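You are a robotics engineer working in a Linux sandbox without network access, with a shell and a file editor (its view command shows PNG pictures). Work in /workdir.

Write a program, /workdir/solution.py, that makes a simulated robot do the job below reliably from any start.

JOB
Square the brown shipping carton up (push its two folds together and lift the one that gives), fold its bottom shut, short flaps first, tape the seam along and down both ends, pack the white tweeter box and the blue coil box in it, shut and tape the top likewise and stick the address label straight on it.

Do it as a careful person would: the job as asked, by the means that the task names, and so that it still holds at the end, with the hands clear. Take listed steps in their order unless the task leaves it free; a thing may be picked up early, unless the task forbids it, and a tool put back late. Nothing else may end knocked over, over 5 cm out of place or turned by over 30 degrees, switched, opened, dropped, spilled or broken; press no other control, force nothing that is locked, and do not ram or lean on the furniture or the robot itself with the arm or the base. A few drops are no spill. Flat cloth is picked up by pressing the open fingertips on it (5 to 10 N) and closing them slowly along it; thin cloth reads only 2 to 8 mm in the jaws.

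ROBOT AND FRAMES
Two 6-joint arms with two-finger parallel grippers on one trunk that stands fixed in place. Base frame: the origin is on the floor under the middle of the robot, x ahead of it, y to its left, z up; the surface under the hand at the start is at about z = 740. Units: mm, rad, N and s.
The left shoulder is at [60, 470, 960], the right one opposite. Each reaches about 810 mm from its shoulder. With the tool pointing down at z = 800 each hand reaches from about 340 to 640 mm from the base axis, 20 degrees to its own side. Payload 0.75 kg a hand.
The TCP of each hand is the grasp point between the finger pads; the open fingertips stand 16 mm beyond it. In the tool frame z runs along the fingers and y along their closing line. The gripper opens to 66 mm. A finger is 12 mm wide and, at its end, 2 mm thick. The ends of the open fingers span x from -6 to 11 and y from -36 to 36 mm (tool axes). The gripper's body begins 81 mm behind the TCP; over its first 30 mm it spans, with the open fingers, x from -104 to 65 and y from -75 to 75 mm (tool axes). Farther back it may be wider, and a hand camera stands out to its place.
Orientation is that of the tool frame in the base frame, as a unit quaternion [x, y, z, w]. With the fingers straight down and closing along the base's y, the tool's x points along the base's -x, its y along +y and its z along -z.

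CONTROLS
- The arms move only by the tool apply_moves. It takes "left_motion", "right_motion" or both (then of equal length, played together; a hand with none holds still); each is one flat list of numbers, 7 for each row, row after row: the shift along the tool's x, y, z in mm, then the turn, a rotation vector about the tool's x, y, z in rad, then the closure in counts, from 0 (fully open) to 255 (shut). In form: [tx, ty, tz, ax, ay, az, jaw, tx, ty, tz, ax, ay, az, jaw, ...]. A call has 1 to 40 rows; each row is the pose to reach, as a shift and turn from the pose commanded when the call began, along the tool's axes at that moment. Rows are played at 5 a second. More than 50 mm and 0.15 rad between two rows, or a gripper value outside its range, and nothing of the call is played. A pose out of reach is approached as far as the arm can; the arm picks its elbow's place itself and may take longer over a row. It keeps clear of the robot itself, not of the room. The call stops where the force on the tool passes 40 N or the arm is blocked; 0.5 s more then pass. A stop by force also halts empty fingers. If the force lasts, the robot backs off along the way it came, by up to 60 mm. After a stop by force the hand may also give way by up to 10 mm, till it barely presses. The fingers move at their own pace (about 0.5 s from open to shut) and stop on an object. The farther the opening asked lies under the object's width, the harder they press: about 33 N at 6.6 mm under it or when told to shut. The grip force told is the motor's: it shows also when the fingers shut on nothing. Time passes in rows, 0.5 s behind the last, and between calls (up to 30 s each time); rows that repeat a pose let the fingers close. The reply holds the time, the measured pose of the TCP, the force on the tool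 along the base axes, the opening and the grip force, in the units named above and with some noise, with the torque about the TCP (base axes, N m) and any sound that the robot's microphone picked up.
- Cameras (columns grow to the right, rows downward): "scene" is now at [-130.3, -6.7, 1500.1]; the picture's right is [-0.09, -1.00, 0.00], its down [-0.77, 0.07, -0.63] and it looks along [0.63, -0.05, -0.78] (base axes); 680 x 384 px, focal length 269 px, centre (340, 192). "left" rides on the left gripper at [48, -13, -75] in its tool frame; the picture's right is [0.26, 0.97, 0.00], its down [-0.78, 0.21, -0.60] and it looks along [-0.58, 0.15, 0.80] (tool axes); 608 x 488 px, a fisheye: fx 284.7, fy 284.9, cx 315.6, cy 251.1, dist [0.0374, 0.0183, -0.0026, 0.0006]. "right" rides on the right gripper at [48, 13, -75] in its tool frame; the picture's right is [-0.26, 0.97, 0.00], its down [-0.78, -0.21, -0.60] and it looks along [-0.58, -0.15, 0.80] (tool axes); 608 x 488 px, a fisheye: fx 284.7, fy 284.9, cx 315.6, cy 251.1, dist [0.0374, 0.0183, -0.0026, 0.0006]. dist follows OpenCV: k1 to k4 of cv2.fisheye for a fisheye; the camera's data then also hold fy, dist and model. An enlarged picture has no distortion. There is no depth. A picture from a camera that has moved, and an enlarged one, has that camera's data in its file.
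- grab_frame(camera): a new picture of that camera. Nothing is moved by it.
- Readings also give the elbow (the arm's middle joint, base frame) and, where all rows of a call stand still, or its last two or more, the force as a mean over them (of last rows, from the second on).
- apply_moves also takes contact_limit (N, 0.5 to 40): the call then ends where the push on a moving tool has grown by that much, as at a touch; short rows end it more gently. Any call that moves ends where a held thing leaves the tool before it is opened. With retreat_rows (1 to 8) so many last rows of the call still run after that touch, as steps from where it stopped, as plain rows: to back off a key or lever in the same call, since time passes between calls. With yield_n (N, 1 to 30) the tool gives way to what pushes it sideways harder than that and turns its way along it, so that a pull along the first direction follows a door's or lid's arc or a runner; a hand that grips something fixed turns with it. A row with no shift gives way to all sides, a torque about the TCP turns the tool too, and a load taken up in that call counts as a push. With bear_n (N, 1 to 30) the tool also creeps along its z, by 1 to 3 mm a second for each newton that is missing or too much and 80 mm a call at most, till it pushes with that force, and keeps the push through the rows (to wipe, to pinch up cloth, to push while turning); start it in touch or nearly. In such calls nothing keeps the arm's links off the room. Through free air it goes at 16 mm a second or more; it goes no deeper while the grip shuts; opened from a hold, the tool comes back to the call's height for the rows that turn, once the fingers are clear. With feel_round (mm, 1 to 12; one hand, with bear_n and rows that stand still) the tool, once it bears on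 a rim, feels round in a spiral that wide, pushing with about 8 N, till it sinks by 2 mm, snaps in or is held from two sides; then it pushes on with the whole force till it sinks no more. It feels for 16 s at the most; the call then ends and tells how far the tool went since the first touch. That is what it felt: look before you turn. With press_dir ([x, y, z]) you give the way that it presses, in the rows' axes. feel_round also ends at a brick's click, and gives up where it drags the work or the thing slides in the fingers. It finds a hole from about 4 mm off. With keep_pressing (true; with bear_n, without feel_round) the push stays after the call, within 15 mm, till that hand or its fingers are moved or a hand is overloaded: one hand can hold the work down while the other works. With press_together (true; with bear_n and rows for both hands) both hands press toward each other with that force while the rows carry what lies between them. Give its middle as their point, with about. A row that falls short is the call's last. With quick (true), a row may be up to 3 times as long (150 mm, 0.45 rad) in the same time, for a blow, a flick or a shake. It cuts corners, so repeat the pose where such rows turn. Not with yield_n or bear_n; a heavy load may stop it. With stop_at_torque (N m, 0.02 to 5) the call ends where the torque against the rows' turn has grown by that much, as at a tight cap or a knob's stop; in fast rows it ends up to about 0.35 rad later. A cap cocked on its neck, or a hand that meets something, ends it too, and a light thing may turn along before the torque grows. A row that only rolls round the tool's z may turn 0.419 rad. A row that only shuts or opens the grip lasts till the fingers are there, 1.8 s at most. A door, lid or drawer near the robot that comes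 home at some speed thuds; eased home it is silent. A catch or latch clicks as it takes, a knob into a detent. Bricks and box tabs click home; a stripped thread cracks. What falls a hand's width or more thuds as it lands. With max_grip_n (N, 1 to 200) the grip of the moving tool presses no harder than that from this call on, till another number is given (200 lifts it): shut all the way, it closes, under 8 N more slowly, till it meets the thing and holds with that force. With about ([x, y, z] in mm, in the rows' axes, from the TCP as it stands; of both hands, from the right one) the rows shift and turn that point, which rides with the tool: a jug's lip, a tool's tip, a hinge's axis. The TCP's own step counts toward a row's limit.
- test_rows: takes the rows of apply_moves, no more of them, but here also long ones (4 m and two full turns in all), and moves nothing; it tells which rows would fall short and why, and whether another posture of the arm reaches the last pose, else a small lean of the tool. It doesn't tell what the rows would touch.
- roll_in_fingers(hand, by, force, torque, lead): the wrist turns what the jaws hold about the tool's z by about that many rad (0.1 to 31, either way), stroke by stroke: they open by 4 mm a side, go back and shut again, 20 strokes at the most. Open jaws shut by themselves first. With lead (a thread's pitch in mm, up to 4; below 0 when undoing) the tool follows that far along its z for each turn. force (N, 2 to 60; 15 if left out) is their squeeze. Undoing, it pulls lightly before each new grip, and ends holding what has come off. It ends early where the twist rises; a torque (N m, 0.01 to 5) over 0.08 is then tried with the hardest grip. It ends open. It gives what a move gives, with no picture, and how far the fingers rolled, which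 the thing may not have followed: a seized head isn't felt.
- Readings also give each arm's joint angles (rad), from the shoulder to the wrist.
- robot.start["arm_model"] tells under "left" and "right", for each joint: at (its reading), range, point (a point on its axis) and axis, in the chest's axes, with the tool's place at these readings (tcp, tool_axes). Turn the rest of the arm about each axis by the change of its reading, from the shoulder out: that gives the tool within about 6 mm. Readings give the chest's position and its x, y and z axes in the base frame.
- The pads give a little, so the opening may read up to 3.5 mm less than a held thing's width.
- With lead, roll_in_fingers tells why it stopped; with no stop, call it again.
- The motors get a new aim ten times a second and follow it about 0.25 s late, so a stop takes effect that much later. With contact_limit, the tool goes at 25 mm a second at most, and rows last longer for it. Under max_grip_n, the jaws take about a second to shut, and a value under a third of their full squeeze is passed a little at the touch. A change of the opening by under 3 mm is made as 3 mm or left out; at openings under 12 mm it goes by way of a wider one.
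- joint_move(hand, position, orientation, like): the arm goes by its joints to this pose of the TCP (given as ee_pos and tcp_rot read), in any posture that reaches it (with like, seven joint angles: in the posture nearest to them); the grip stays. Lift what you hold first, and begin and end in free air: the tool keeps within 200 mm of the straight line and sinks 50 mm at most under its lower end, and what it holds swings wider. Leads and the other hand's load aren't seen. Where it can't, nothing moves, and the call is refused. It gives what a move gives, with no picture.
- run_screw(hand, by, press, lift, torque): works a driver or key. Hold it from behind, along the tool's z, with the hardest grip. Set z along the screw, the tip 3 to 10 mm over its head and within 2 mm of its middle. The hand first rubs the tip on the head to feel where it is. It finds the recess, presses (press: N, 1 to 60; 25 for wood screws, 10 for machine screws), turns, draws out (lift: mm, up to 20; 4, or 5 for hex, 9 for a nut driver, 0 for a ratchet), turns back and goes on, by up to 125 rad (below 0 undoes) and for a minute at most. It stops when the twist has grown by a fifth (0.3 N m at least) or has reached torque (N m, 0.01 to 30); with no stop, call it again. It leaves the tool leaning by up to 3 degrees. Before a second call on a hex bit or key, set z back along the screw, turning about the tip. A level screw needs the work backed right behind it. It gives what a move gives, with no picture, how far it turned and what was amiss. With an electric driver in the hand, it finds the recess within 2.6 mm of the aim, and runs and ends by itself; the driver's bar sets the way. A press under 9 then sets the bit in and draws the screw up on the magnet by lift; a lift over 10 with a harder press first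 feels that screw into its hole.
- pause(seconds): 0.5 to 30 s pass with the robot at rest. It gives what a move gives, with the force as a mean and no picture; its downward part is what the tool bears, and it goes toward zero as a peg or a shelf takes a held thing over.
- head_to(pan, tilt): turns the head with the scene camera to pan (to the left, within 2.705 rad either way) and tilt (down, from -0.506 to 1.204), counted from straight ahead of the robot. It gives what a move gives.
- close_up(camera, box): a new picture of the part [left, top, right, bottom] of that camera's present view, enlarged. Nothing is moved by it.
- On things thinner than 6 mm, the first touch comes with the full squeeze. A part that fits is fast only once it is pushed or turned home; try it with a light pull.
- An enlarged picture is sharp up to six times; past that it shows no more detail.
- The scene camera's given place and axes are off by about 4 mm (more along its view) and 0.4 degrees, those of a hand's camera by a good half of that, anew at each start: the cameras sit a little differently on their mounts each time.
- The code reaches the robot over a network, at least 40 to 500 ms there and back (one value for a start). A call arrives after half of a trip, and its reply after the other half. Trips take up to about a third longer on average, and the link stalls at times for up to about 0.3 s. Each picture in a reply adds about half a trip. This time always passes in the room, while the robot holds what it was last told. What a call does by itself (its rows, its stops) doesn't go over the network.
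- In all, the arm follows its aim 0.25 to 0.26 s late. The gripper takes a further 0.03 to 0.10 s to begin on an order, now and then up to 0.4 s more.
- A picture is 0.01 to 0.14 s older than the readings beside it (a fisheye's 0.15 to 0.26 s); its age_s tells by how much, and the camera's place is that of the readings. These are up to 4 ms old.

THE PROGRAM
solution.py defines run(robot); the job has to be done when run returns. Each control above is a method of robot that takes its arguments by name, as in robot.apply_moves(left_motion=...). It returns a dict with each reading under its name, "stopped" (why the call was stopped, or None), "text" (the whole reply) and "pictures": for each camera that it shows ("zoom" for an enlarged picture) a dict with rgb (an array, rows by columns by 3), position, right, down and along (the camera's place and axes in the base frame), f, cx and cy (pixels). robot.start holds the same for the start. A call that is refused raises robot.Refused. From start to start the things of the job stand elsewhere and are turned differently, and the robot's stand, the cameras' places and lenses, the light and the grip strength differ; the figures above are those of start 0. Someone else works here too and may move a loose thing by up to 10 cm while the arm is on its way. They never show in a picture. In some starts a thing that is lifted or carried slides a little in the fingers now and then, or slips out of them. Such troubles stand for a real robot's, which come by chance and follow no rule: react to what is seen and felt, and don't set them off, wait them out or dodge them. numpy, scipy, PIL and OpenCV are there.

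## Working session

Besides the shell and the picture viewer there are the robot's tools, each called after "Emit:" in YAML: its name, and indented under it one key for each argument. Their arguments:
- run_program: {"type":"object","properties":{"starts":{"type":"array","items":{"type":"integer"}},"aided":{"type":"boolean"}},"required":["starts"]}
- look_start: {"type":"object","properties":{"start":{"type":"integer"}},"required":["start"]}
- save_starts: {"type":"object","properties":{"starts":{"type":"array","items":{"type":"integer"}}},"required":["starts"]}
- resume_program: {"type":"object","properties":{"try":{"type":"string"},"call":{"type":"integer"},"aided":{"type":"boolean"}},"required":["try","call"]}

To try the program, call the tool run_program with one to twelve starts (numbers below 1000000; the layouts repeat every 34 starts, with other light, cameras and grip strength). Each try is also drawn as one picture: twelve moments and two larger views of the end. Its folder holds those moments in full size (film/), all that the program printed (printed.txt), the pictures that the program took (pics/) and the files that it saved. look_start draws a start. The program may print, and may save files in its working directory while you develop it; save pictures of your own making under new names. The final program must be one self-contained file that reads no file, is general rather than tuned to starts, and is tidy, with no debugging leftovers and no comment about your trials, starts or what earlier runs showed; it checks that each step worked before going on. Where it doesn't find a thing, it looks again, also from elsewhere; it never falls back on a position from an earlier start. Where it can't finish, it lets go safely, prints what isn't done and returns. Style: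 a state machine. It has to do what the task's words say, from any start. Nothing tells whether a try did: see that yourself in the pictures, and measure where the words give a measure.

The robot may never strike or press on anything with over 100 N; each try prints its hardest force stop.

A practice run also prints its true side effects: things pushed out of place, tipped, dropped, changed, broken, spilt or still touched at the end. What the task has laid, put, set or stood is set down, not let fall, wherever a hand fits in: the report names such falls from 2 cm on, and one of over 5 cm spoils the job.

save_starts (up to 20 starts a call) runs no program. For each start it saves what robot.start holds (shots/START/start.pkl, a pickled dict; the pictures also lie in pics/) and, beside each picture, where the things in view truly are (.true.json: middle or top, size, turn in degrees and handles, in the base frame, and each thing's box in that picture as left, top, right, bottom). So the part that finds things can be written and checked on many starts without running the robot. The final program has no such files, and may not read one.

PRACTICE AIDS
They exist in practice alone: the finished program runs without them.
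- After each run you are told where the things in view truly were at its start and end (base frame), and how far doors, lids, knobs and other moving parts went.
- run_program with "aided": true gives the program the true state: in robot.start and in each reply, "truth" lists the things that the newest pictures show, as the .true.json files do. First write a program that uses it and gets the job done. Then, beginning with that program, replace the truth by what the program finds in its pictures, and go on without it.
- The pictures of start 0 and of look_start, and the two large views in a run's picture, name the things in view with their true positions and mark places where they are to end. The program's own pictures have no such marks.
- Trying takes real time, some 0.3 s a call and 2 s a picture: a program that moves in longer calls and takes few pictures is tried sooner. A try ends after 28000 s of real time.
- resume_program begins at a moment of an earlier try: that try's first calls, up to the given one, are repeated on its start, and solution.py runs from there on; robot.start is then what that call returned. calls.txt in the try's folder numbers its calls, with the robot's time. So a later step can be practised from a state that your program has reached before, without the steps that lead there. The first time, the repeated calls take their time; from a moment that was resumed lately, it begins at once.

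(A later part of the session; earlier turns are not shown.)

```bash
cd /workdir; cat src/e_scene.py src/f_plans.py
```

```text
# ---------------------------------------------------------------- the scene

CARTON, PARTS_TRAY, TAPE_GUN, FEEDER = 'carton', 'tray', 'tape gun', 'label'
WORKPLACE = vec(440, -280, TABLE)
TABLE_TOP = Solid(WORKPLACE - Z * 50, np.eye(3), block(1000, 1400, 100), None)
PARK = {LEFT: Pose(vec(240, 230, 1040), tool(-50), OPEN), RIGHT: Pose(vec(300, -740, 1060), tool(0), OPEN)}
# Place, azimuth, tilt and roll of varied postures in which the hand cameras see the table.
POSTURES = {LEFT: [(250, 70, 940, -80, 40, 0), (360, 40, 950, -120, 40, 0), (290, 60, 920, -40, 40, 180),
                   (340, -30, 920, 10, 20, 180), (310, -30, 920, 0, 40, 0), (270, -120, 930, -90, 50, 180),
                   (420, -140, 920, -80, 50, 180)],
            RIGHT: [(270, -600, 920, 120, 30, 0), (270, -590, 900, 40, 50, 0), (350, -580, 930, 40, 40, 180),
                    (400, -180, 950, 70, 50, 180), (340, -20, 950, -10, 0, 0), (370, -70, 920, -10, 50, 180),
                    (290, -180, 920, -20, 50, 180)]}


class Thing:
    """A model, its values as last seen or expected, and how far those beyond x, y and yaw may be off."""

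    def __init__(self, model, values, spread=()):
        self.model, self.values, self.spread = model, vec(*values), vec(12, 12, 6, *spread)

    @property
    def solids(self):
        return self.model(self.values)

    @property
    def corners(self):
        return np.vstack([corners(solid) for solid in self.solids])

    @property
    def place(self):
        return at(self.values, TABLE)

    @property
    def yaw(self):
        return self.values[2]


def gripper(pose):
    """The gripper as solids."""
    parts = [((-6, 0, -130), block(68, 152, 116)), ((-78, 0, -112), block(76, 44, 46)), ((0, 0, -56), block(56, 110, 32))]
    parts += [((0, side * ((pose.gap or 0) / 2 + 8), -14), block(24, 16, 56)) for side in (-1, 1)]
    return [Solid(pose.place + pose.axes @ vec(*offset), pose.axes, shape, None) for offset, shape in parts]


def raised(hand, pose, z):
    """The pose lifted till its lowest point is at z, and drawn in as far as the arm's reach asks."""
    lift = z - hull(pose)[:, 2].min()
    if lift <= 0:
        return pose
    w = wrist(hand, pose) + Z * lift
    return shifted(pose, Z * lift - at(w, 0) * max(0, 1 - np.sqrt(582 ** 2 - w[2] ** 2) / norm(w[:2])))


def route(hand, start, goal, obstacles):
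    """Poses from start to goal: up as far as needed, across by the joints, and down."""
    best = (-np.inf, None)
    ends = [(pose.place, clearance(hull(pose), obstacles)) for pose in (start, goal)]
    for z in (0, 830, 870, 910, 950, 990, 1030, 1070):
        a, b = raised(hand, start, z), raised(hand, goal._replace(gap=start.gap), z)
        qa, qb = inverse(hand, a), inverse(hand, b)
        n = int(np.abs((qb - qa) * vec(2.5, 2.5, 2, 1, 1, 1)).max() / 0.11) + 1
        path = [between(start, a, k / 4) for k in range(1, 4) if a is not start]
        path += [forward(hand, qa + (qb - qa) * k / n)._replace(gap=start.gap) for k in range(n + 1)]
        path += [between(b, goal, k / 4) for k in range(1, 5)]
        spare = min(min(clearance(hull(pose), obstacles) - min(28, *(c + 0.2 * norm(pose.place - p) for p, c in ends)),
                        room(hand, pose) * 5) for pose in path)
        best = max(best, (spare, path), key=lambda rated: rated[0])
        if spare > -3:
            break
    check(best[0] > -14, f'there is no free way for the {hand} hand')
    return best[1]


class Scene:
    """The things on the table, the looks that find them, and the hands' ways between them."""

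    def __init__(self, rig):
        self.rig, self.things = rig, {}
        self.front, self.left, self.back = 220.0, 180.0, 590.0

    def solids(self, *but):
        return [solid for name, thing in self.things.items() if name not in but for solid in thing.solids]

    def obstacles(self, *but):
        """The things, and what stands behind the work."""
        return self.solids(*but) + [Solid(vec(self.back + 100, -340, 880), np.eye(3), block(200, 460, 280), None)]

    def travel(self, hand, goal, **options):
        """Takes a hand through free air to the goal; after a stop it goes on slowly."""
        arm, other = self.rig.arms[hand], self.rig.arms[HANDS[hand == LEFT]]
        for step in (40, 15):
            arm.trim[:] = 0
            path = route(hand, arm.aim, goal, [TABLE_TOP, *self.obstacles(), *gripper(other.aim)])
            with contextlib.suppress(Stopped):
                return self.rig.move({hand: path}, step, 0.13, **options)
        raise Trouble(f'the {hand} hand is held up on its way')

    def park(self, *hands):
        for hand in hands:
            arm = self.rig.arms[hand]
            if norm(arm.aim.place - PARK[hand].place) > 1:
                self.travel(hand, PARK[hand]._replace(gap=arm.aim.gap))

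    def in_front(self, thing):
        """What may hide the thing."""
        return ([solid for other in self.things.values() if other is not thing for solid in other.solids]
                + [solid for arm in self.rig.arms.values() for solid in gripper(arm.pose._replace(gap=arm.gap))])

    def match(self, thing, pictures, reach, turns):
        """The thing's best fit: at its last place, or where its colours show near there."""
        others, guesses = self.in_front(thing), [thing.values]
        if reach:
            guesses.append(search(pictures[0], thing.model, thing.values, reach, turns, others))
        fits = [fit(lambda values: (thing.model(values), pictures), guess, thing.spread, others) for guess in guesses]
        return max(fits, key=lambda found: found.count * found.share)

    def glance(self, name, *cameras, reach=110):
        """Looks at a thing with the hands where they are; tells whether it was seen."""
        thing = self.things[name]
        found = self.match(thing, [self.rig.look(camera, thing.corners) for camera in cameras], reach, range(-30, 31, 6))
        seen = found.share > 0.6 and found.count >= 20
        if seen:
            thing.values = found.values
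        return seen

    def locate(self, name):
        """Finds a thing with empty hands: where it was, else with the hands out of the way, else anywhere."""
        if not self.glance(name, SCENE):
            self.park(*HANDS)
            self.seek(name, self.things.pop(name))
        return self.things[name]

    def reach_for(self, name, planner):
        """Takes the hands to the start of the plan for a thing, and follows the thing if it is moved meanwhile."""
        thing = self.locate(name)
        for _ in range(4):
            plan, before = planner(thing.values), thing.values
            for hand, poses in plan.items():
                self.travel(hand, poses[0], rest=4)
            if not self.glance(name, SCENE, *plan):
                self.park(*HANDS)
                self.locate(name)
            elif apart(thing.values, before) < 12:
                return offset(plan, dict.fromkeys(plan, at(thing.values - before, 0)))
        raise Trouble(f'the {name} does not stay in its place')

    def seek(self, name, thing, turns=180):
        """Looks for a thing all over the table: with the scene camera, then from above with the hand cameras."""
        self.things[name], last = thing, thing.values
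        for camera in (SCENE, *HANDS):
            if camera != SCENE:
                self.travel(camera, Pose(vec(330, -100 * MIRROR[camera] - 130, 1060), tool(-10 * MIRROR[camera], 10), OPEN))
            picture = self.rig.look(camera)
            if camera != SCENE:
                self.park(camera)
            for middle, reach in ((last, 160), (WORKPLACE, 480)):
                thing.values = search(picture, thing.model, [*middle[:2], *last[2:]], reach, range(-turns, turns, 8),
                                      self.in_front(thing))
                if self.glance(name, SCENE, reach=25):
                    return
        thing.values = last
        raise Trouble(f'the {name} cannot be found')

    def survey(self):
        """Finds the job's things and the table's edges."""
        self.seek('blue', Thing(functools.partial(box, 'blue'), (WORKPLACE[0] - 80, 0, 0)))
        self.seek('white', Thing(functools.partial(box, 'white'), self.things['blue'].values))
        self.seek(PARTS_TRAY, Thing(tray, (self.things['blue'].values + self.things['white'].values) / 2))
        self.seek(CARTON, Thing(flat_carton, (*WORKPLACE[:2], 0)))
        self.face_carton()
        self.seek(TAPE_GUN, Thing(lying_gun, self.things[CARTON].place * vec(1, 1, 0) - Y * 320))
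        self.seek(FEEDER, Thing(feeder, self.things[PARTS_TRAY].place * vec(1, 1, 0) + X * 150), 80)
        self.find_edges()

    def face_carton(self):
        """The flat carton's outline is the same either way round; the slots between its flaps tell the way."""
        carton = self.things[CARTON]
        picture = self.rig.look(SCENE, carton.corners)
        grid = np.stack(np.meshgrid(np.arange(-60.0, 61), np.r_[-115:-65:4, 65:115:4], [12.0], indexing='ij'), -1)
        pixels = project(picture, carton.place + grid.reshape(-1, 3) @ turn(Z, carton.yaw).T)
        light = sample(picture, 'light', pixels).reshape(grid.shape[:2]).mean(1)
        if light[85:106].min() - light[70:].mean() < light[15:36].min() - light[:51].mean():
            carton.values[2] += 180
        carton.values[2] = wrap(carton.yaw + 90) - 90

    def find_edges(self):
        """How far the table's top shows toward the robot and to the left, and how far the things reach back."""
        half, cell = 130, 5
        plain = from_above(self.rig.look(SCENE), 'white', WORKPLACE, half, cell) > 0.5
        x, y = (WORKPLACE[:2] + np.arange(-half, half + 1)[:, None] * cell).T
        self.front = x[(x < 400) & (plain[:, (-760 < y) & (y < 60)].mean(1) < 0.15)].max(initial=200) + cell
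        self.left = y[(y > 40) & (plain[(self.front < x) & (x < 620)].mean(0) < 0.15)].min(initial=200) - cell
        self.back = max(self.back, self.things[CARTON].corners[:, 0].max())

    def calibrate(self):
        """Fits the things' places, the joints' offsets and the cameras' mounts to pictures from many postures."""
        things, pictures = list(self.things.values()), []
        for hand in HANDS:
            for posture in POSTURES[hand]:
                self.travel(hand, Pose(vec(*posture[:3]), tool(*posture[3:]), OPEN), rest=6)
                pictures.append(self.rig.look(hand))
            self.park(hand)
        pictures += [self.rig.look(SCENE, self.things[name].corners) for name in (CARTON, PARTS_TRAY, TAPE_GUN, FEEDER)]

        postures = sum(picture['camera'] in HANDS for picture in pictures)
        parts = np.cumsum([36, 3 * len(things)])

        def model(values):
            errors, places, play = np.split(values, parts)
            errors = dict(zip((*HANDS, SCENE), errors.reshape(3, 12)))
            play = np.pad(play.reshape(-1, 5), ((0, len(pictures) - postures), (0, 7)))
            return ([solid for thing, own in zip(things, places.reshape(-1, 3)) for solid in thing.model(own)],
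                    [corrected(picture, errors[picture['camera']] + own) for picture, own in zip(pictures, play)])

        arm = np.r_[np.radians([0.7, 0.7, 0.7, 2, 1.5, 2.5]), [2.5] * 3, [0.0045] * 3]
        head = np.r_[[1e-6] * 6, [4] * 3, [0.005] * 3]
        found = fit(model, np.r_[np.zeros(36), np.ravel([thing.values for thing in things]), np.zeros(5 * postures)],
                    np.r_[arm, arm, head, [12, 12, 3] * len(things), [0.002] * 5 * postures], (), (30, 20, 12, 8, 5, 4))
        check(found.share > 0.6, 'the pictures do not agree')
        for hand, errors in zip(HANDS, found.values[:24].reshape(2, 12)):
            self.rig.arms[hand].recalibrate(errors)
        self.rig.head_errors = found.values[24:36]
        for thing, values in zip(things, found.values[36:parts[1]].reshape(-1, 3)):
            thing.values = values


# ---------------------------------------------------------------- plans
# A plan gives each hand its poses, the first of them in free air. A carton's u points to the right.

def joined(*plans):
    return {hand: [pose for plan in plans for pose in plan.get(hand, [])] for hand in HANDS if any(hand in p for p in plans)}


def part(plan, first, last=None):
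    return {hand: poses[first:last] for hand, poses in plan.items()}


def offset(plan, shifts):
    return {hand: [shifted(pose, shifts.get(hand, 0)) for pose in poses] for hand, poses in plan.items()}


def rim_plan(start, goal, tilt, roll):
    """The left hand takes the tray by its left rim and slides it to the goal."""
    side = 90 * round((90 - start[2]) / 90)

    def grip(values, up, gap):
        out = heading(values[2] + side) * (TRAY[side % 180 // 90] / 2 - 4)
        return put(at(values, TABLE + up) + out, tool(values[2] + side + 180, tilt, roll), gap)

    return {LEFT: [grip(start, 90, 17), grip(start, 25, 17), grip(start, 7, 17), grip(goal, 7, 0), grip(goal, 90, 17)]}


def drag_plan(start, goal, tilt, roll):
    """Shut fingertips press on the flat carton and slide it: the right ones, and to turn it the left ones too."""
    path = [Frame(start + (goal - start) * share) for share in np.linspace(0, 1, 7)]
    points = {RIGHT: vec(0, 0)}
    if abs(goal[2] - start[2]) > 5:
        near = min((vec(*point) for point in itertools.product((-160, -80, 0, 80, 160), (-95, 0, 95))),
                   key=lambda point: max(norm(frame(*point) - SHOULDER[LEFT]) + 5 * max(250 - frame(*point)[0], 0) for frame in path))
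        points = {LEFT: near, RIGHT: near - unit(near) * 180}
    stations = [(path[0], 90), (path[0], 22), *((frame, 12) for frame in path), (path[-1], 90)]
    return {hand: [put(frame(*point, up), tool(-60, tilt, roll) if hand == LEFT else tool(70, 25, roll), 0)
                   for frame, up in stations] for hand, point in points.items()}


def opened(flat, shear):
    """The values of the lying tube that the flat carton opens into."""
    return vec(*Frame(flat)(-75)[:2], flat[2], shear)


def fold_pad(frame, along, up):
    """The open right hand, with the edge of its outer pad at this point of the lying carton's midline."""
    return put(frame(along, 0, up), turn(frame.v, 14) @ tool(frame.yaw + 90), OPEN, vec(0, -33, 16))


def on_arc(frame, shear, push, up=0.0):
    """The pad at the rising fold, pushing toward the other one."""
    return fold_pad(frame, LENGTH / 2 + 2 + WIDTH * cos(shear) - push, 3 + WIDTH * sin(shear) + up)


def square_plan(flat, swing, tilt):
    """The left fingertips come down behind the left fold, and the right pad beside the right one, to raise it."""
    frame = Frame(opened(flat, 0))
    axes = flush(frame.yaw + swing, tilt, frame.u)
    return {LEFT: [put(frame(-LENGTH / 2 - back, 0, up), axes, 0) for back, up in ((25, 90), (9, 9), (7, 0), (7, 0))],
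            RIGHT: [fold_pad(frame, 270, 90), fold_pad(frame, 270, 9), on_arc(frame, 60, 5), on_arc(frame, 132, 3)]}


def raise_plan(lying, goal, on_flaps, tilt):
    """The right hand takes the lying tube by its upper long flap, turns that end up, and stands it at the goal."""
    start, end = Frame(lying), Frame(goal)

    def pinch(across, up, gap):
        return put(start(WIDTH * cos(lying[3]) / 2, across, WIDTH + 3 + up), tool(start.yaw + 90, tilt, -90), gap)

    def hang(up, lean):
        return put(end(0, -WIDTH / 2, wall_middle(on_flaps) - TABLE + 88 + up), tool(end.yaw + 90, lean, -90), 0)

    held = pinch(-92, 22, 0)
    lifted = shifted(held, Z * (hang(75, 0).place[2] - held.place[2]) * 0.75)
    return {RIGHT: [pinch(-135, 70, OPEN), pinch(-143, 0, OPEN), pinch(-88, 0, OPEN), held,
                    between(lifted, hang(75, -8), 0.3), hang(75, -8), hang(40, -5), hang(0, -5), hang(90, 0)]}


def short_flap_plan(carton, on_flaps, tilt):
    """Each hand's inner finger folds a short flap in; then the fingers close over flap and wall to crease it."""
    frame, hinge = Frame(carton), wall_middle(on_flaps) - TABLE + SHORT_HINGE
    stations = [(-25, 120, OPEN), (-16, 56, OPEN)]
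    stations += [(54 * sin(a) - 2 * cos(a), 54 * cos(a) + 2 * sin(a), OPEN) for a in (*range(0, 121, 15), 130)]
    stations += [(26, -36, 30), (16, -36, 20), (42, -30, OPEN), (50, 10, OPEN), (45, 110, OPEN)]
    plan = {}
    for hand, side, lean in ((LEFT, -1, tilt), (RIGHT, 1, 12)):
        axes = turn(frame.u, 12) @ tool(frame.yaw + 90 + 90 * side, lean, 90 * side)
        inner = -np.sign(axes[:, 1] @ frame.u) * side
        plan[hand] = [put(frame(side * (LENGTH / 2 - inward), 15, hinge + up), axes, gap, TIP + Y * inner * gap / 2)
                      for inward, up, gap in stations]
    return plan


def hold_pose(carton, on_flaps, up, along=-80.0, across=0.0, gap=OPEN):
    """The left hand over the long flaps."""
    frame = Frame(carton)
    return put(frame(along, across, wall_middle(on_flaps) - TABLE + LONG_HINGE + up), tool(frame.yaw, 40, 180), gap)


def long_flap_plan(carton, on_flaps):
    """The left hand folds the near long flap, and the right hand the far one; then the left hand holds both."""
    frame, hinge = Frame(carton), wall_middle(on_flaps) - TABLE + LONG_HINGE
    stations = [(106, 115), (106, 58), (84, 58), (64, 56), (47, 50), (34, 38), (26, 20), (24, 6), (24, -2)]
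    left = [(up, -60, -across, 0) for across, up in stations]
    left += [(0, -60, -24, 0), (6, -70, -12, 33), (6, -80, 0, OPEN), (0, -80, 0, OPEN)]
    right = [(-55, across, hinge + up) for across, up in stations] + [(30, 24, hinge)] * 4
    return {LEFT: [hold_pose(carton, on_flaps, *station) for station in left],
            RIGHT: [put(frame(*station), tool(frame.yaw + 180, 30, 180), 0) for station in right]}


def carry_plan(start, goal, up, lean, swing, roll):
    """Both hands' shut tips squeeze the standing carton and slide it from start to goal. The tools lean off their
    walls, and swing by so much at most toward an easy azimuth."""
    side = 90 * round((-72 - (start[2] + goal[2]) / 2) / 90)
    stations = [(start, 195, 24), (start, up, 14)]
    stations += [(start + (goal - start) * gone, up, 0) for gone in np.linspace(0, 1, 7)]
    stations += [(goal, up, 16), (goal, 195, 24)]
    plan = {LEFT: [], RIGHT: []}
    for values, height, gap in stations:
        for hand, inward, easy in ((LEFT, values[2] + side, -75), (RIGHT, values[2] + side + 180, 120)):
            point = at(values, TABLE + height) - heading(inward) * ((WIDTH if side % 180 else LENGTH) / 2 + CARD + gap)
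            swung = np.clip(wrap(easy - inward), -swing, swing)
            axes = flush(inward + swung, np.degrees(np.arcsin(sin(lean) / cos(swung))), heading(inward))
            plan[hand].append(put(point, axes @ turn(Z, roll), 0))
    return plan


def tip_plan(carton, lying, lean, first, roll):
    """Both hands squeeze the short walls near the robot, and lay the carton over on its far wall. The tools turn
    along about its length, from the angle `first`."""
    start, end = Frame(carton), Frame(lying)
    top = wall_middle(True) - TABLE

    def pair(angle, gap, up):
        share = min(angle / 60, 1)
        foot = start(0, WIDTH / 2 + 1) * (1 - share) + end(0, -top) * share
        frame = Frame([*foot[:2], start.yaw + (end.yaw - start.yaw) * share])
        across, height = -137 * cos(angle) + (top + 6) * sin(angle), 137 * sin(angle) + (top + 6) * cos(angle)
        return {hand: put(frame(side * (LENGTH / 2 + CARD + gap), across, height + up),
                          turn(frame.u, first - 60 * share) @ tool(frame.yaw + 90 + 90 * side, lean, roll), 0)
                for hand, side in ((LEFT, -1), (RIGHT, 1))}

    poses = [pair(0, 24, 70), pair(0, 14, 0), pair(0, 0, 0), *(pair(a, 0, 9) for a in (5, 15, 30, 45, 60)),
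             *(pair(a, 0, 0) for a in (65, 75, 90)), pair(90, 16, 0), pair(90, 24, 60)]
    return {hand: [both[hand] for both in poses] for hand in HANDS}


def gun_arc(values, stations):
    """The right hand at the gun's handle, which it has raised about the roller; each station: elevation, tilt."""
    frame = Frame(values)
    return {RIGHT: [Pose(frame(245 - 245 * cos(rise) + 26 * sin(rise), 0, 245 * sin(rise) + 26 * cos(rise)),
                         tool(frame.yaw, tilt), 0) for rise, tilt in stations]}


def roller_plan(carton, on_flaps, held, stations):
    """The right hand with the gun; each station: the roller's place along the seam and over the top, the gun's lean."""
    frame, poses = Frame(carton), []
    for along, up, lean in stations:
        x = -Z * cos(lean) - frame.u * sin(lean)
        axes = np.stack([x, np.cross(frame.v, x), frame.v], 1) @ held.axes.T
        poses.append(put(frame(along, 0, wall_middle(on_flaps) - TABLE + LONG_HINGE + 1.5 + up), axes, 0, held.place))
    return {RIGHT: poses}


def pack_plan(name, values, carton, floor, tilt, side):
    """The right hand takes a box across its width, and sets it down in the middle of the carton."""
    frame, grip = Frame(carton), BOXES[name][2] - 20
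    take, leave = tool(values[2] + side, tilt), tool(frame.yaw + 90, tilt)
    over = wall_middle(False) + LONG_HINGE + FLAP + grip + 32
    return {RIGHT: [*(put(at(values, TRAY_FLOOR + grip + up), take, OPEN) for up in (75, 0)),
                    *(put(at(values, z), take, 0) for z in (TRAY_FLOOR + grip + 40, over)),
                    *(put(at(frame(0, 20), z), leave, 0) for z in (over, floor + grip + 20, floor + grip))]}


def peel_plan(values, swing, roll):
    """The left hand pinches the label's free end and lifts it off the feeder."""
    frame = Frame(values)
    stations = [(-20, 90, 30), (-24, 12, 30), (0, 0, 30), (0, 0, 0), (-5, 20, 0), (-10, 60, 0), (-30, 140, 0)]
    return {LEFT: [put(frame(along - 43, 0, FEEDER_TOP - TABLE + up), tool(frame.yaw + swing, 55, roll), gap)
                   for along, up, gap in stations]}


def label_spot(carton):
    return vec(*Frame(carton)(0, 30)[:2], carton[2])


def lay_plan(spot, swing, roll):
    """The left hand lays the label down from its far end on, lets go and draws back."""
    frame, top = Frame(spot), wall_middle(False) - TABLE + LONG_HINGE + 2
    stations = [(-15, 115, 0), (-15, 75, 0), (-27, 50, 0), (-37, 30, 0), (-41, 15, 0), (-43, 7, 0),
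                (-43, 9, 10), (-52, 10, 10), (-65, 12, 10), (-80, 25, 10), (-90, 70, 10)]
    return {LEFT: [put(frame(along, 0, top + up), tool(frame.yaw + swing, 49, roll), gap) for along, up, gap in stations]}


def dab_pose(spot, along, up):
    """The half open right fingertips over the label."""
    frame = Frame(spot)
    return put(frame(along, 0, wall_middle(False) - TABLE + LONG_HINGE + 2 + up), tool(frame.yaw + 180, 25, 180), 46)
```

```bash
cd /workdir; cat src/g_planner.py src/z_dev.py
```

```text
# ---------------------------------------------------------------- choosing spots and postures

PLENTY = 8.0
IN_LINE = Pose(vec(4, -37, 242), np.stack([Z, Y, -X], 1))     # the roller and the gun's axes, in the tool's axes
ROLLER_WAY = [(80, 60, 35), (-20, 45, 25), (-20, 30, 22), (-20, -3, 22), (112, -3, 22), (120, 25, 45), (145, 5, 72),
              (140, -5, 72), (112, 0, 72), (112, -45, 72), (150, -45, 60), (235, -10, 35)]


def grid(*ranges):
    return [vec(*values) for values in itertools.product(*ranges)]


def nearest(spots, values):
    return sorted(spots, key=lambda spot: apart(spot, values))


FLAT_SPOTS = grid(range(330, 480, 20), range(-400, -230, 30), [0])
TURNING_SPOTS = grid((335, 360, 385), (-190, -220, -250), [0])


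def body(carton):
    """The standing carton as one solid."""
    return placed(carton, TABLE, [((0, 0, 90), block(LENGTH + 2 * CARD, WIDTH + 2 * CARD, 180), None)])


class Planner:
    """Chooses where the work is done and how the hands are held. Ratings count degrees, or steps of 2 mm."""

    def __init__(self, scene):
        self.scene = scene

    def spare(self, plan, *but):
        """The least room along a plan: for the joints, and between the hands and all but the named things."""
        points = np.vstack([hull(pose) for poses in plan.values() for pose in filled(poses)])
        return min(ease(plan), clearance(points, self.scene.obstacles(*but)) / 2)

    def free(self, solids, *but):
        """The room between these solids and the robot, or all but the named things."""
        others, points = self.scene.obstacles(*but), skeleton(solids)
        return min(clearance(points, others), clearance(skeleton(others), solids), points[:, 0].min() - PLATFORM[0]) / 2

    def suit(self, planner, options, *but):
        """The plan in which each hand has the option that suits it; with its rating."""
        plans = [planner(*option) for option in options]
        rated = {hand: best((plan[hand] for plan in plans), lambda poses: self.spare({hand: poses}, *but)) for hand in plans[0]}
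        return min(rating for rating, _ in rated.values()), {hand: poses for hand, (_, poses) in rated.items()}

    def sliding(self, start, goal):
        options = itertools.product((15, 22), (90, -90))
        return self.suit(functools.partial(rim_plan, start, goal), options, PARTS_TRAY, *BOXES)

    def dragging(self, start, goal):
        return self.suit(functools.partial(drag_plan, start, goal), itertools.product((33, 42), (90, -90)), CARTON)

    def squaring(self, flat):
        return self.suit(functools.partial(square_plan, flat), itertools.product((0, 20, 35), (35, 41)), CARTON)

    def raising(self, lying, goal, on_flaps):
        return self.suit(functools.partial(raise_plan, lying, goal, on_flaps), [(50,), (42,)], CARTON)

    def short_flaps(self, carton, on_flaps):
        return self.suit(functools.partial(short_flap_plan, carton, on_flaps), [(28,), (35,)], CARTON)

    def long_flaps(self, carton, on_flaps):
        return self.suit(functools.partial(long_flap_plan, carton, on_flaps), [()], CARTON)

    def carrying(self, start, goal, on_flaps):
        options = itertools.product((33, 44), (0, 30), (0, 180))
        return self.suit(functools.partial(carry_plan, start, goal, 120 if on_flaps else 85), options, CARTON)

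    def tipping(self, carton, lying):
        options = itertools.product((33, 38), (45, 30, 15, 5), (90, -90))
        return self.suit(functools.partial(tip_plan, carton, lying), options, CARTON)

    def packing(self, name, values, carton, floor):
        options = itertools.product((20, 15), (90, -90))
        return self.suit(functools.partial(pack_plan, name, values, carton, floor), options, CARTON, PARTS_TRAY, *BOXES)

    def labelling(self, values, carton):
        """The swing and roll that suit both for peeling the label and for laying it."""
        def rating(option):
            return min(self.spare(peel_plan(values, *option), FEEDER), ease(lay_plan(label_spot(carton), *option)))

        return best(itertools.product((0, -10, 10, -20), (90, -90)), rating, 5)

    def stands(self, carton):
        """The room for the standing carton; it may overhang the table a little."""
        return min(self.free(body(carton), CARTON), (carton[0] - self.scene.front - 35) / 2)

    def tray_room(self, start, goal):
        def ratings():
            extent = skeleton(tray(goal))
            yield min(self.scene.left + 45 - extent[:, 1].max(), extent[:, 0].min() - self.scene.front + 45) / 2
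            for share in (1, 0.66, 0.33):
                yield self.free(tray(start + (goal - start) * share), PARTS_TRAY, *BOXES) * 2
            yield self.sliding(start, goal)[0]

        return least(ratings())

    def tray_away(self, start):
        """The spot farthest to the left that the tray can be slid to."""
        far = 15 - skeleton(tray(start))[:, 1].min()
        spots = [start + vec(x, y, 0) for y in np.arange(far, 20, -12) for x in (0, -20)]
        rating, spot = best(spots, lambda goal: self.tray_room(start, goal), 6)
        return spot if rating > 0 else start

    def flat_room(self, flat):
        """The room to square the flat carton at this spot, and to take it up from there."""
        def ratings():
            yield (flat[0] - self.scene.front - 70) / 2
            yield self.free(flat_carton(flat), CARTON)
            yield self.free(lying_carton(opened(flat, 134)), CARTON)
            yield max(ease(part(raise_plan(opened(flat, 90), flat, True, tilt), 0, 4)) for tilt in (50, 42))
            yield self.squaring(flat)[0]

        return least(ratings())

    def flat_spot(self, flat):
        spots = grid(range(330, 480, 20), range(-420, -280, 20), (-110, -100, -90, -80, -70))
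        return choose(nearest(spots, flat), self.flat_room, 'square the carton')

    def work_room(self, carton, on_flaps):
        """The room to fold and tape the carton at this spot."""
        def ratings():
            yield self.stands(carton)
            yield self.long_flaps(carton, on_flaps)[0]
            yield self.short_flaps(carton, on_flaps)[0]
            yield ease(roller_plan(carton, on_flaps, IN_LINE, ROLLER_WAY))

        return least(ratings())

    def work_spot(self, on_flaps):
        spots = nearest(grid(range(300, 400, 12), range(-220, -130, 10), (-90, -98)), vec(325, -200, -90))
        return choose(spots, lambda spot: self.work_room(spot, on_flaps), 'fold and tape the carton')

    def stroke(self, start, goal, spots, model, planner):
        """Where the carton's next move ends: at the goal, else turned as far as can be, else nearer to the goal."""
        def ratings(end):
            yield (end[0] - self.scene.front - 35) / 2
            for share in (1, 0.75, 0.5, 0.25):
                yield self.free(model(start + (end - start) * share), CARTON) * 2 + leeway
            yield planner(start, end)[0]

        turning, leeway = goal[2] - start[2], max(0, 6 - self.free(model(start), CARTON) * 2)
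        ends = [goal] if abs(turning) < 90 else []
        ends += [vec(*spot[:2], start[2] + np.sign(turning) * angle) for angle in range(90, -1, -15) if angle < abs(turning)
                 for spot in nearest(spots, goal)]
        return choose((end for end in ends if apart(end, start) > 8), lambda end: least(ratings(end)), 'move the carton', 4)

    def lying_spot(self, carton):
        """Where the carton is laid over, to be taken up by its other end."""
        def ratings(lying):
            yield (lying[0] - self.scene.front - 105) / 2
            yield self.free(lying_carton(lying, True), CARTON)
            yield ease(part(raise_plan(lying, carton, False, 50), 0, 4))
            yield self.tipping(carton, lying)[0]

        spots = grid(range(340, 460, 20), range(-240, -150, 20), (-90, -100), [90])
        return choose(nearest(spots, carton + vec(60, 0, 0)), lambda spot: least(ratings(spot)), 'lay the carton over', 4)

    def pack_spot(self):
        return vec(max(345, self.scene.front + 60), -290, -90)

    def tray_near(self, start, carton):
        """The nearest spot for the tray at which the right hand can take the boxes that are left."""
        def ratings(goal):
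            for name in set(BOXES) & set(self.scene.things):
                rating, plan = self.packing(name, self.scene.things[name].values + goal - start, carton, TABLE)
                yield min(rating, clearance(np.vstack([hull(pose) for pose in filled(plan[RIGHT][:4])]), body(carton)) / 2)
            if goal is not start:
                yield self.tray_room(start, goal)

        spots = nearest([start + vec(x, y, 0) for y in range(-240, 100, 15) for x in (0, -20)], start)
        return choose([start, *spots], lambda goal: least(ratings(goal)), 'take the boxes', 4)


# ---------------------------------------------------------------- development layer
import pickle, time, io, types, os
np.set_printoptions(precision=0, suppress=True, linewidth=200)
TRUTH = {}
DEV = dict(resume=None, stop=None, verbose=(), tries=1, state=None, patch=None)
G = globals()
def slim(p): return {**p, 'maps': {}}
def F(v): return ','.join('%.0f' % x for x in np.ravel(v))
LOG = []
def log(*a):
    line = ' '.join(str(x) for x in a); LOG.append(line)
    open('log.txt', 'a').write(line + '\n')
_call = Rig.call
def _counted(self, control, **kw):
    r = _call(self, control, **kw)
    self.calls = getattr(self, 'calls', 0) + 1
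    self.last = {k: v for k, v in r.items() if k.endswith('force') or k == 'clock'}
    if r.get('truth'):
        for t in r['truth']: TRUTH[t['name'].replace('brown shipping carton', 'C').strip()] = t
    return r
Rig.call = _counted
class _P(pickle.Pickler):
    def persistent_id(s, o):
        if o is s.robot: return 'ROBOT'
        if isinstance(o, (type, types.FunctionType)) and G.get(getattr(o, '__name__', '')) is o: return o.__name__
class _U(pickle.Unpickler):
    def persistent_load(s, k): return s.robot if k == 'ROBOT' else G[k]
def save(job, name):
    if job.rig.view: job.rig.view = slim(job.rig.view)
    with open(name, 'wb') as f: p = _P(f); p.robot = job.rig.robot; p.dump(job)
def load(robot, name):
    with open(name, 'rb') as f: u = _U(f); u.robot = robot; return u.load()
def truth_line():
    T = TRUTH; s = ' '.join('%s%s=%.0f' % (k.split()[1][0], k.split()[2][0], t['now']) for k, t in sorted(T.items()) if 'now' in t and k[0] == 'C' and abs(t['now']) > 1.5)
    if 'C' in T: s += ' C %s y%.0f t%.0f' % (F(T['C']['centre']), T['C']['yaw'], T['C']['tilt'])
    if 'C inside' in T: s += ' I %s' % F(T['C inside']['top'])
    return s
_move = Rig.move
def _logged_move(self, plan, *a, **k):
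    try: _move(self, plan, *a, **k)
    except Trouble as e: log('  !', self.calls, str(e)[:110]); raise
    finally:
        if not getattr(self, 'quiet', 0):
            log('  m', self.calls, *['%s %s lag %s g%.0f F%s' % (h[0], F(self.arms[h].pose.place + self.arms[h].pose.axes @ TIP), F(self.arms[h].lag), self.arms[h].gap, F(self.last.get(h + '_ft_force', 0))) for h in plan])
Rig.move = _logged_move
_advance = Rig.advance
def _logged_advance(self, ways, *a, **k):
    self.quiet = 1
    try: r = _advance(self, ways, *a, **k)
    finally: self.quiet = 0
    log('  adv', self.calls, r, *['%s %s lag %s' % (h[0], F(self.arms[h].pose.place + self.arms[h].pose.axes @ TIP), F(self.arms[h].lag)) for h in ways])
    return r
Rig.advance = _logged_advance
_match = Scene.match
def _logged_match(self, thing, pictures, *a):
    f = _match(self, thing, pictures, *a); name = [k for k, t in self.things.items() if t is thing]
    log('  see', self.rig.calls, name[0][:6] if name else '', F(f.values), '%.2f/%d' % (f.share, f.count), truth_line() if name == [CARTON] else ''); TRUTH.clear()
    save_fit(self, thing, pictures, f)
    return f
def save_fit(self, thing, pictures, f):
    with open('fit%d.pkl' % self.rig.calls, 'wb') as o:
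        p = _P(o); p.robot = self.rig.robot; p.dump((thing, [{**slim(q), 'rgb': cv2.imencode('.png', q['rgb'])[1]} for q in pictures], self.in_front(thing), f))
Scene.match = _logged_match
class Halt(BaseException): pass
def _wrap(name):
    f = getattr(Job, name)
    @functools.wraps(f)
    def state(self):
        self.entered = getattr(self, 'entered', 0) + 1
        key = '%s%s' % (name, '' if self.on_flaps else '2'); n = self.rig.calls = getattr(self.rig, 'calls', 0)
        self.entering = name; save(self, 'm%d.pkl' % n)
        log('STATE', key, n, 't=%.0f' % getattr(self.rig, 'last', {}).get('clock', 0)); print(key, n, end=' | ')
        if DEV['stop'] and key in DEV['stop'] and self.entered > self.first: raise Halt
        return f(self)
    setattr(Job, name, state)
def states():
    import re
    return [k for k in 'survey make_room lay_out push_open overbend stand_up fold_short fold_long tape turn_round lay_over pack stick_label tidy_up'.split() + DEV.get('more', []) if hasattr(Job, k)]
def mock_up(robot):
    V, edges = pickle.load(open('/workdir/scratch/layouts.pkl', 'rb'))[robot.number]
    M = {CARTON: flat_carton, PARTS_TRAY: tray, 'white': functools.partial(box, 'white'), 'blue': functools.partial(box, 'blue'), TAPE_GUN: lying_gun, FEEDER: feeder}
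    def survey(self): self.things.update({k: Thing(m, V[k]) for k, m in M.items()}); self.front, self.left, self.back = edges
    def soft(ok, what):
        if not ok and any(w in what for w in ('no room', 'reach', 'cannot follow', 'free way', 'come to its')): raise Trouble(what)
    Scene.survey = survey; Scene.calibrate = lambda s: None; Scene.glance = lambda s, *a, **k: True; G['check'] = soft
    def adv(self, ways, distance, *a, **k):
        d = min(14, distance) if distance < 60 else 40
        self.move({h: [shifted(self.arms[h].aim, w * d)] for h, w in ways.items()}); return d
    Rig.advance = adv; Job.weigh_gun = lambda s: None; G['save'] = lambda *a: None
    for k, v in DEV.get('mock', {}).items(): setattr(Job, k, v)
_wrapped = []
def run(robot):
    G['TRIES'] = DEV['tries']
    if os.path.exists('log.txt'): os.remove('log.txt')
    if not _wrapped: _wrapped.extend(_wrap(k) for k in states())
    if (type(robot).__name__ == 'Mock'): mock_up(robot)
    if DEV['resume'] and not (type(robot).__name__ == 'Mock'):
        job = load(robot, '/workdir/runs/' + DEV['resume'] + '.pkl'); job.entered -= 1
        for arm in job.arms.values(): arm.read(robot.start)
        state = getattr(job, DEV['state'] or job.entering)
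    else: job = Job(robot); state = job.survey
    job.first = getattr(job, 'entered', 0) + 1
    if DEV['patch']: DEV['patch'](job)
    try: job.run(state)
    except Halt: pass
    print('calls', job.rig.calls)
```

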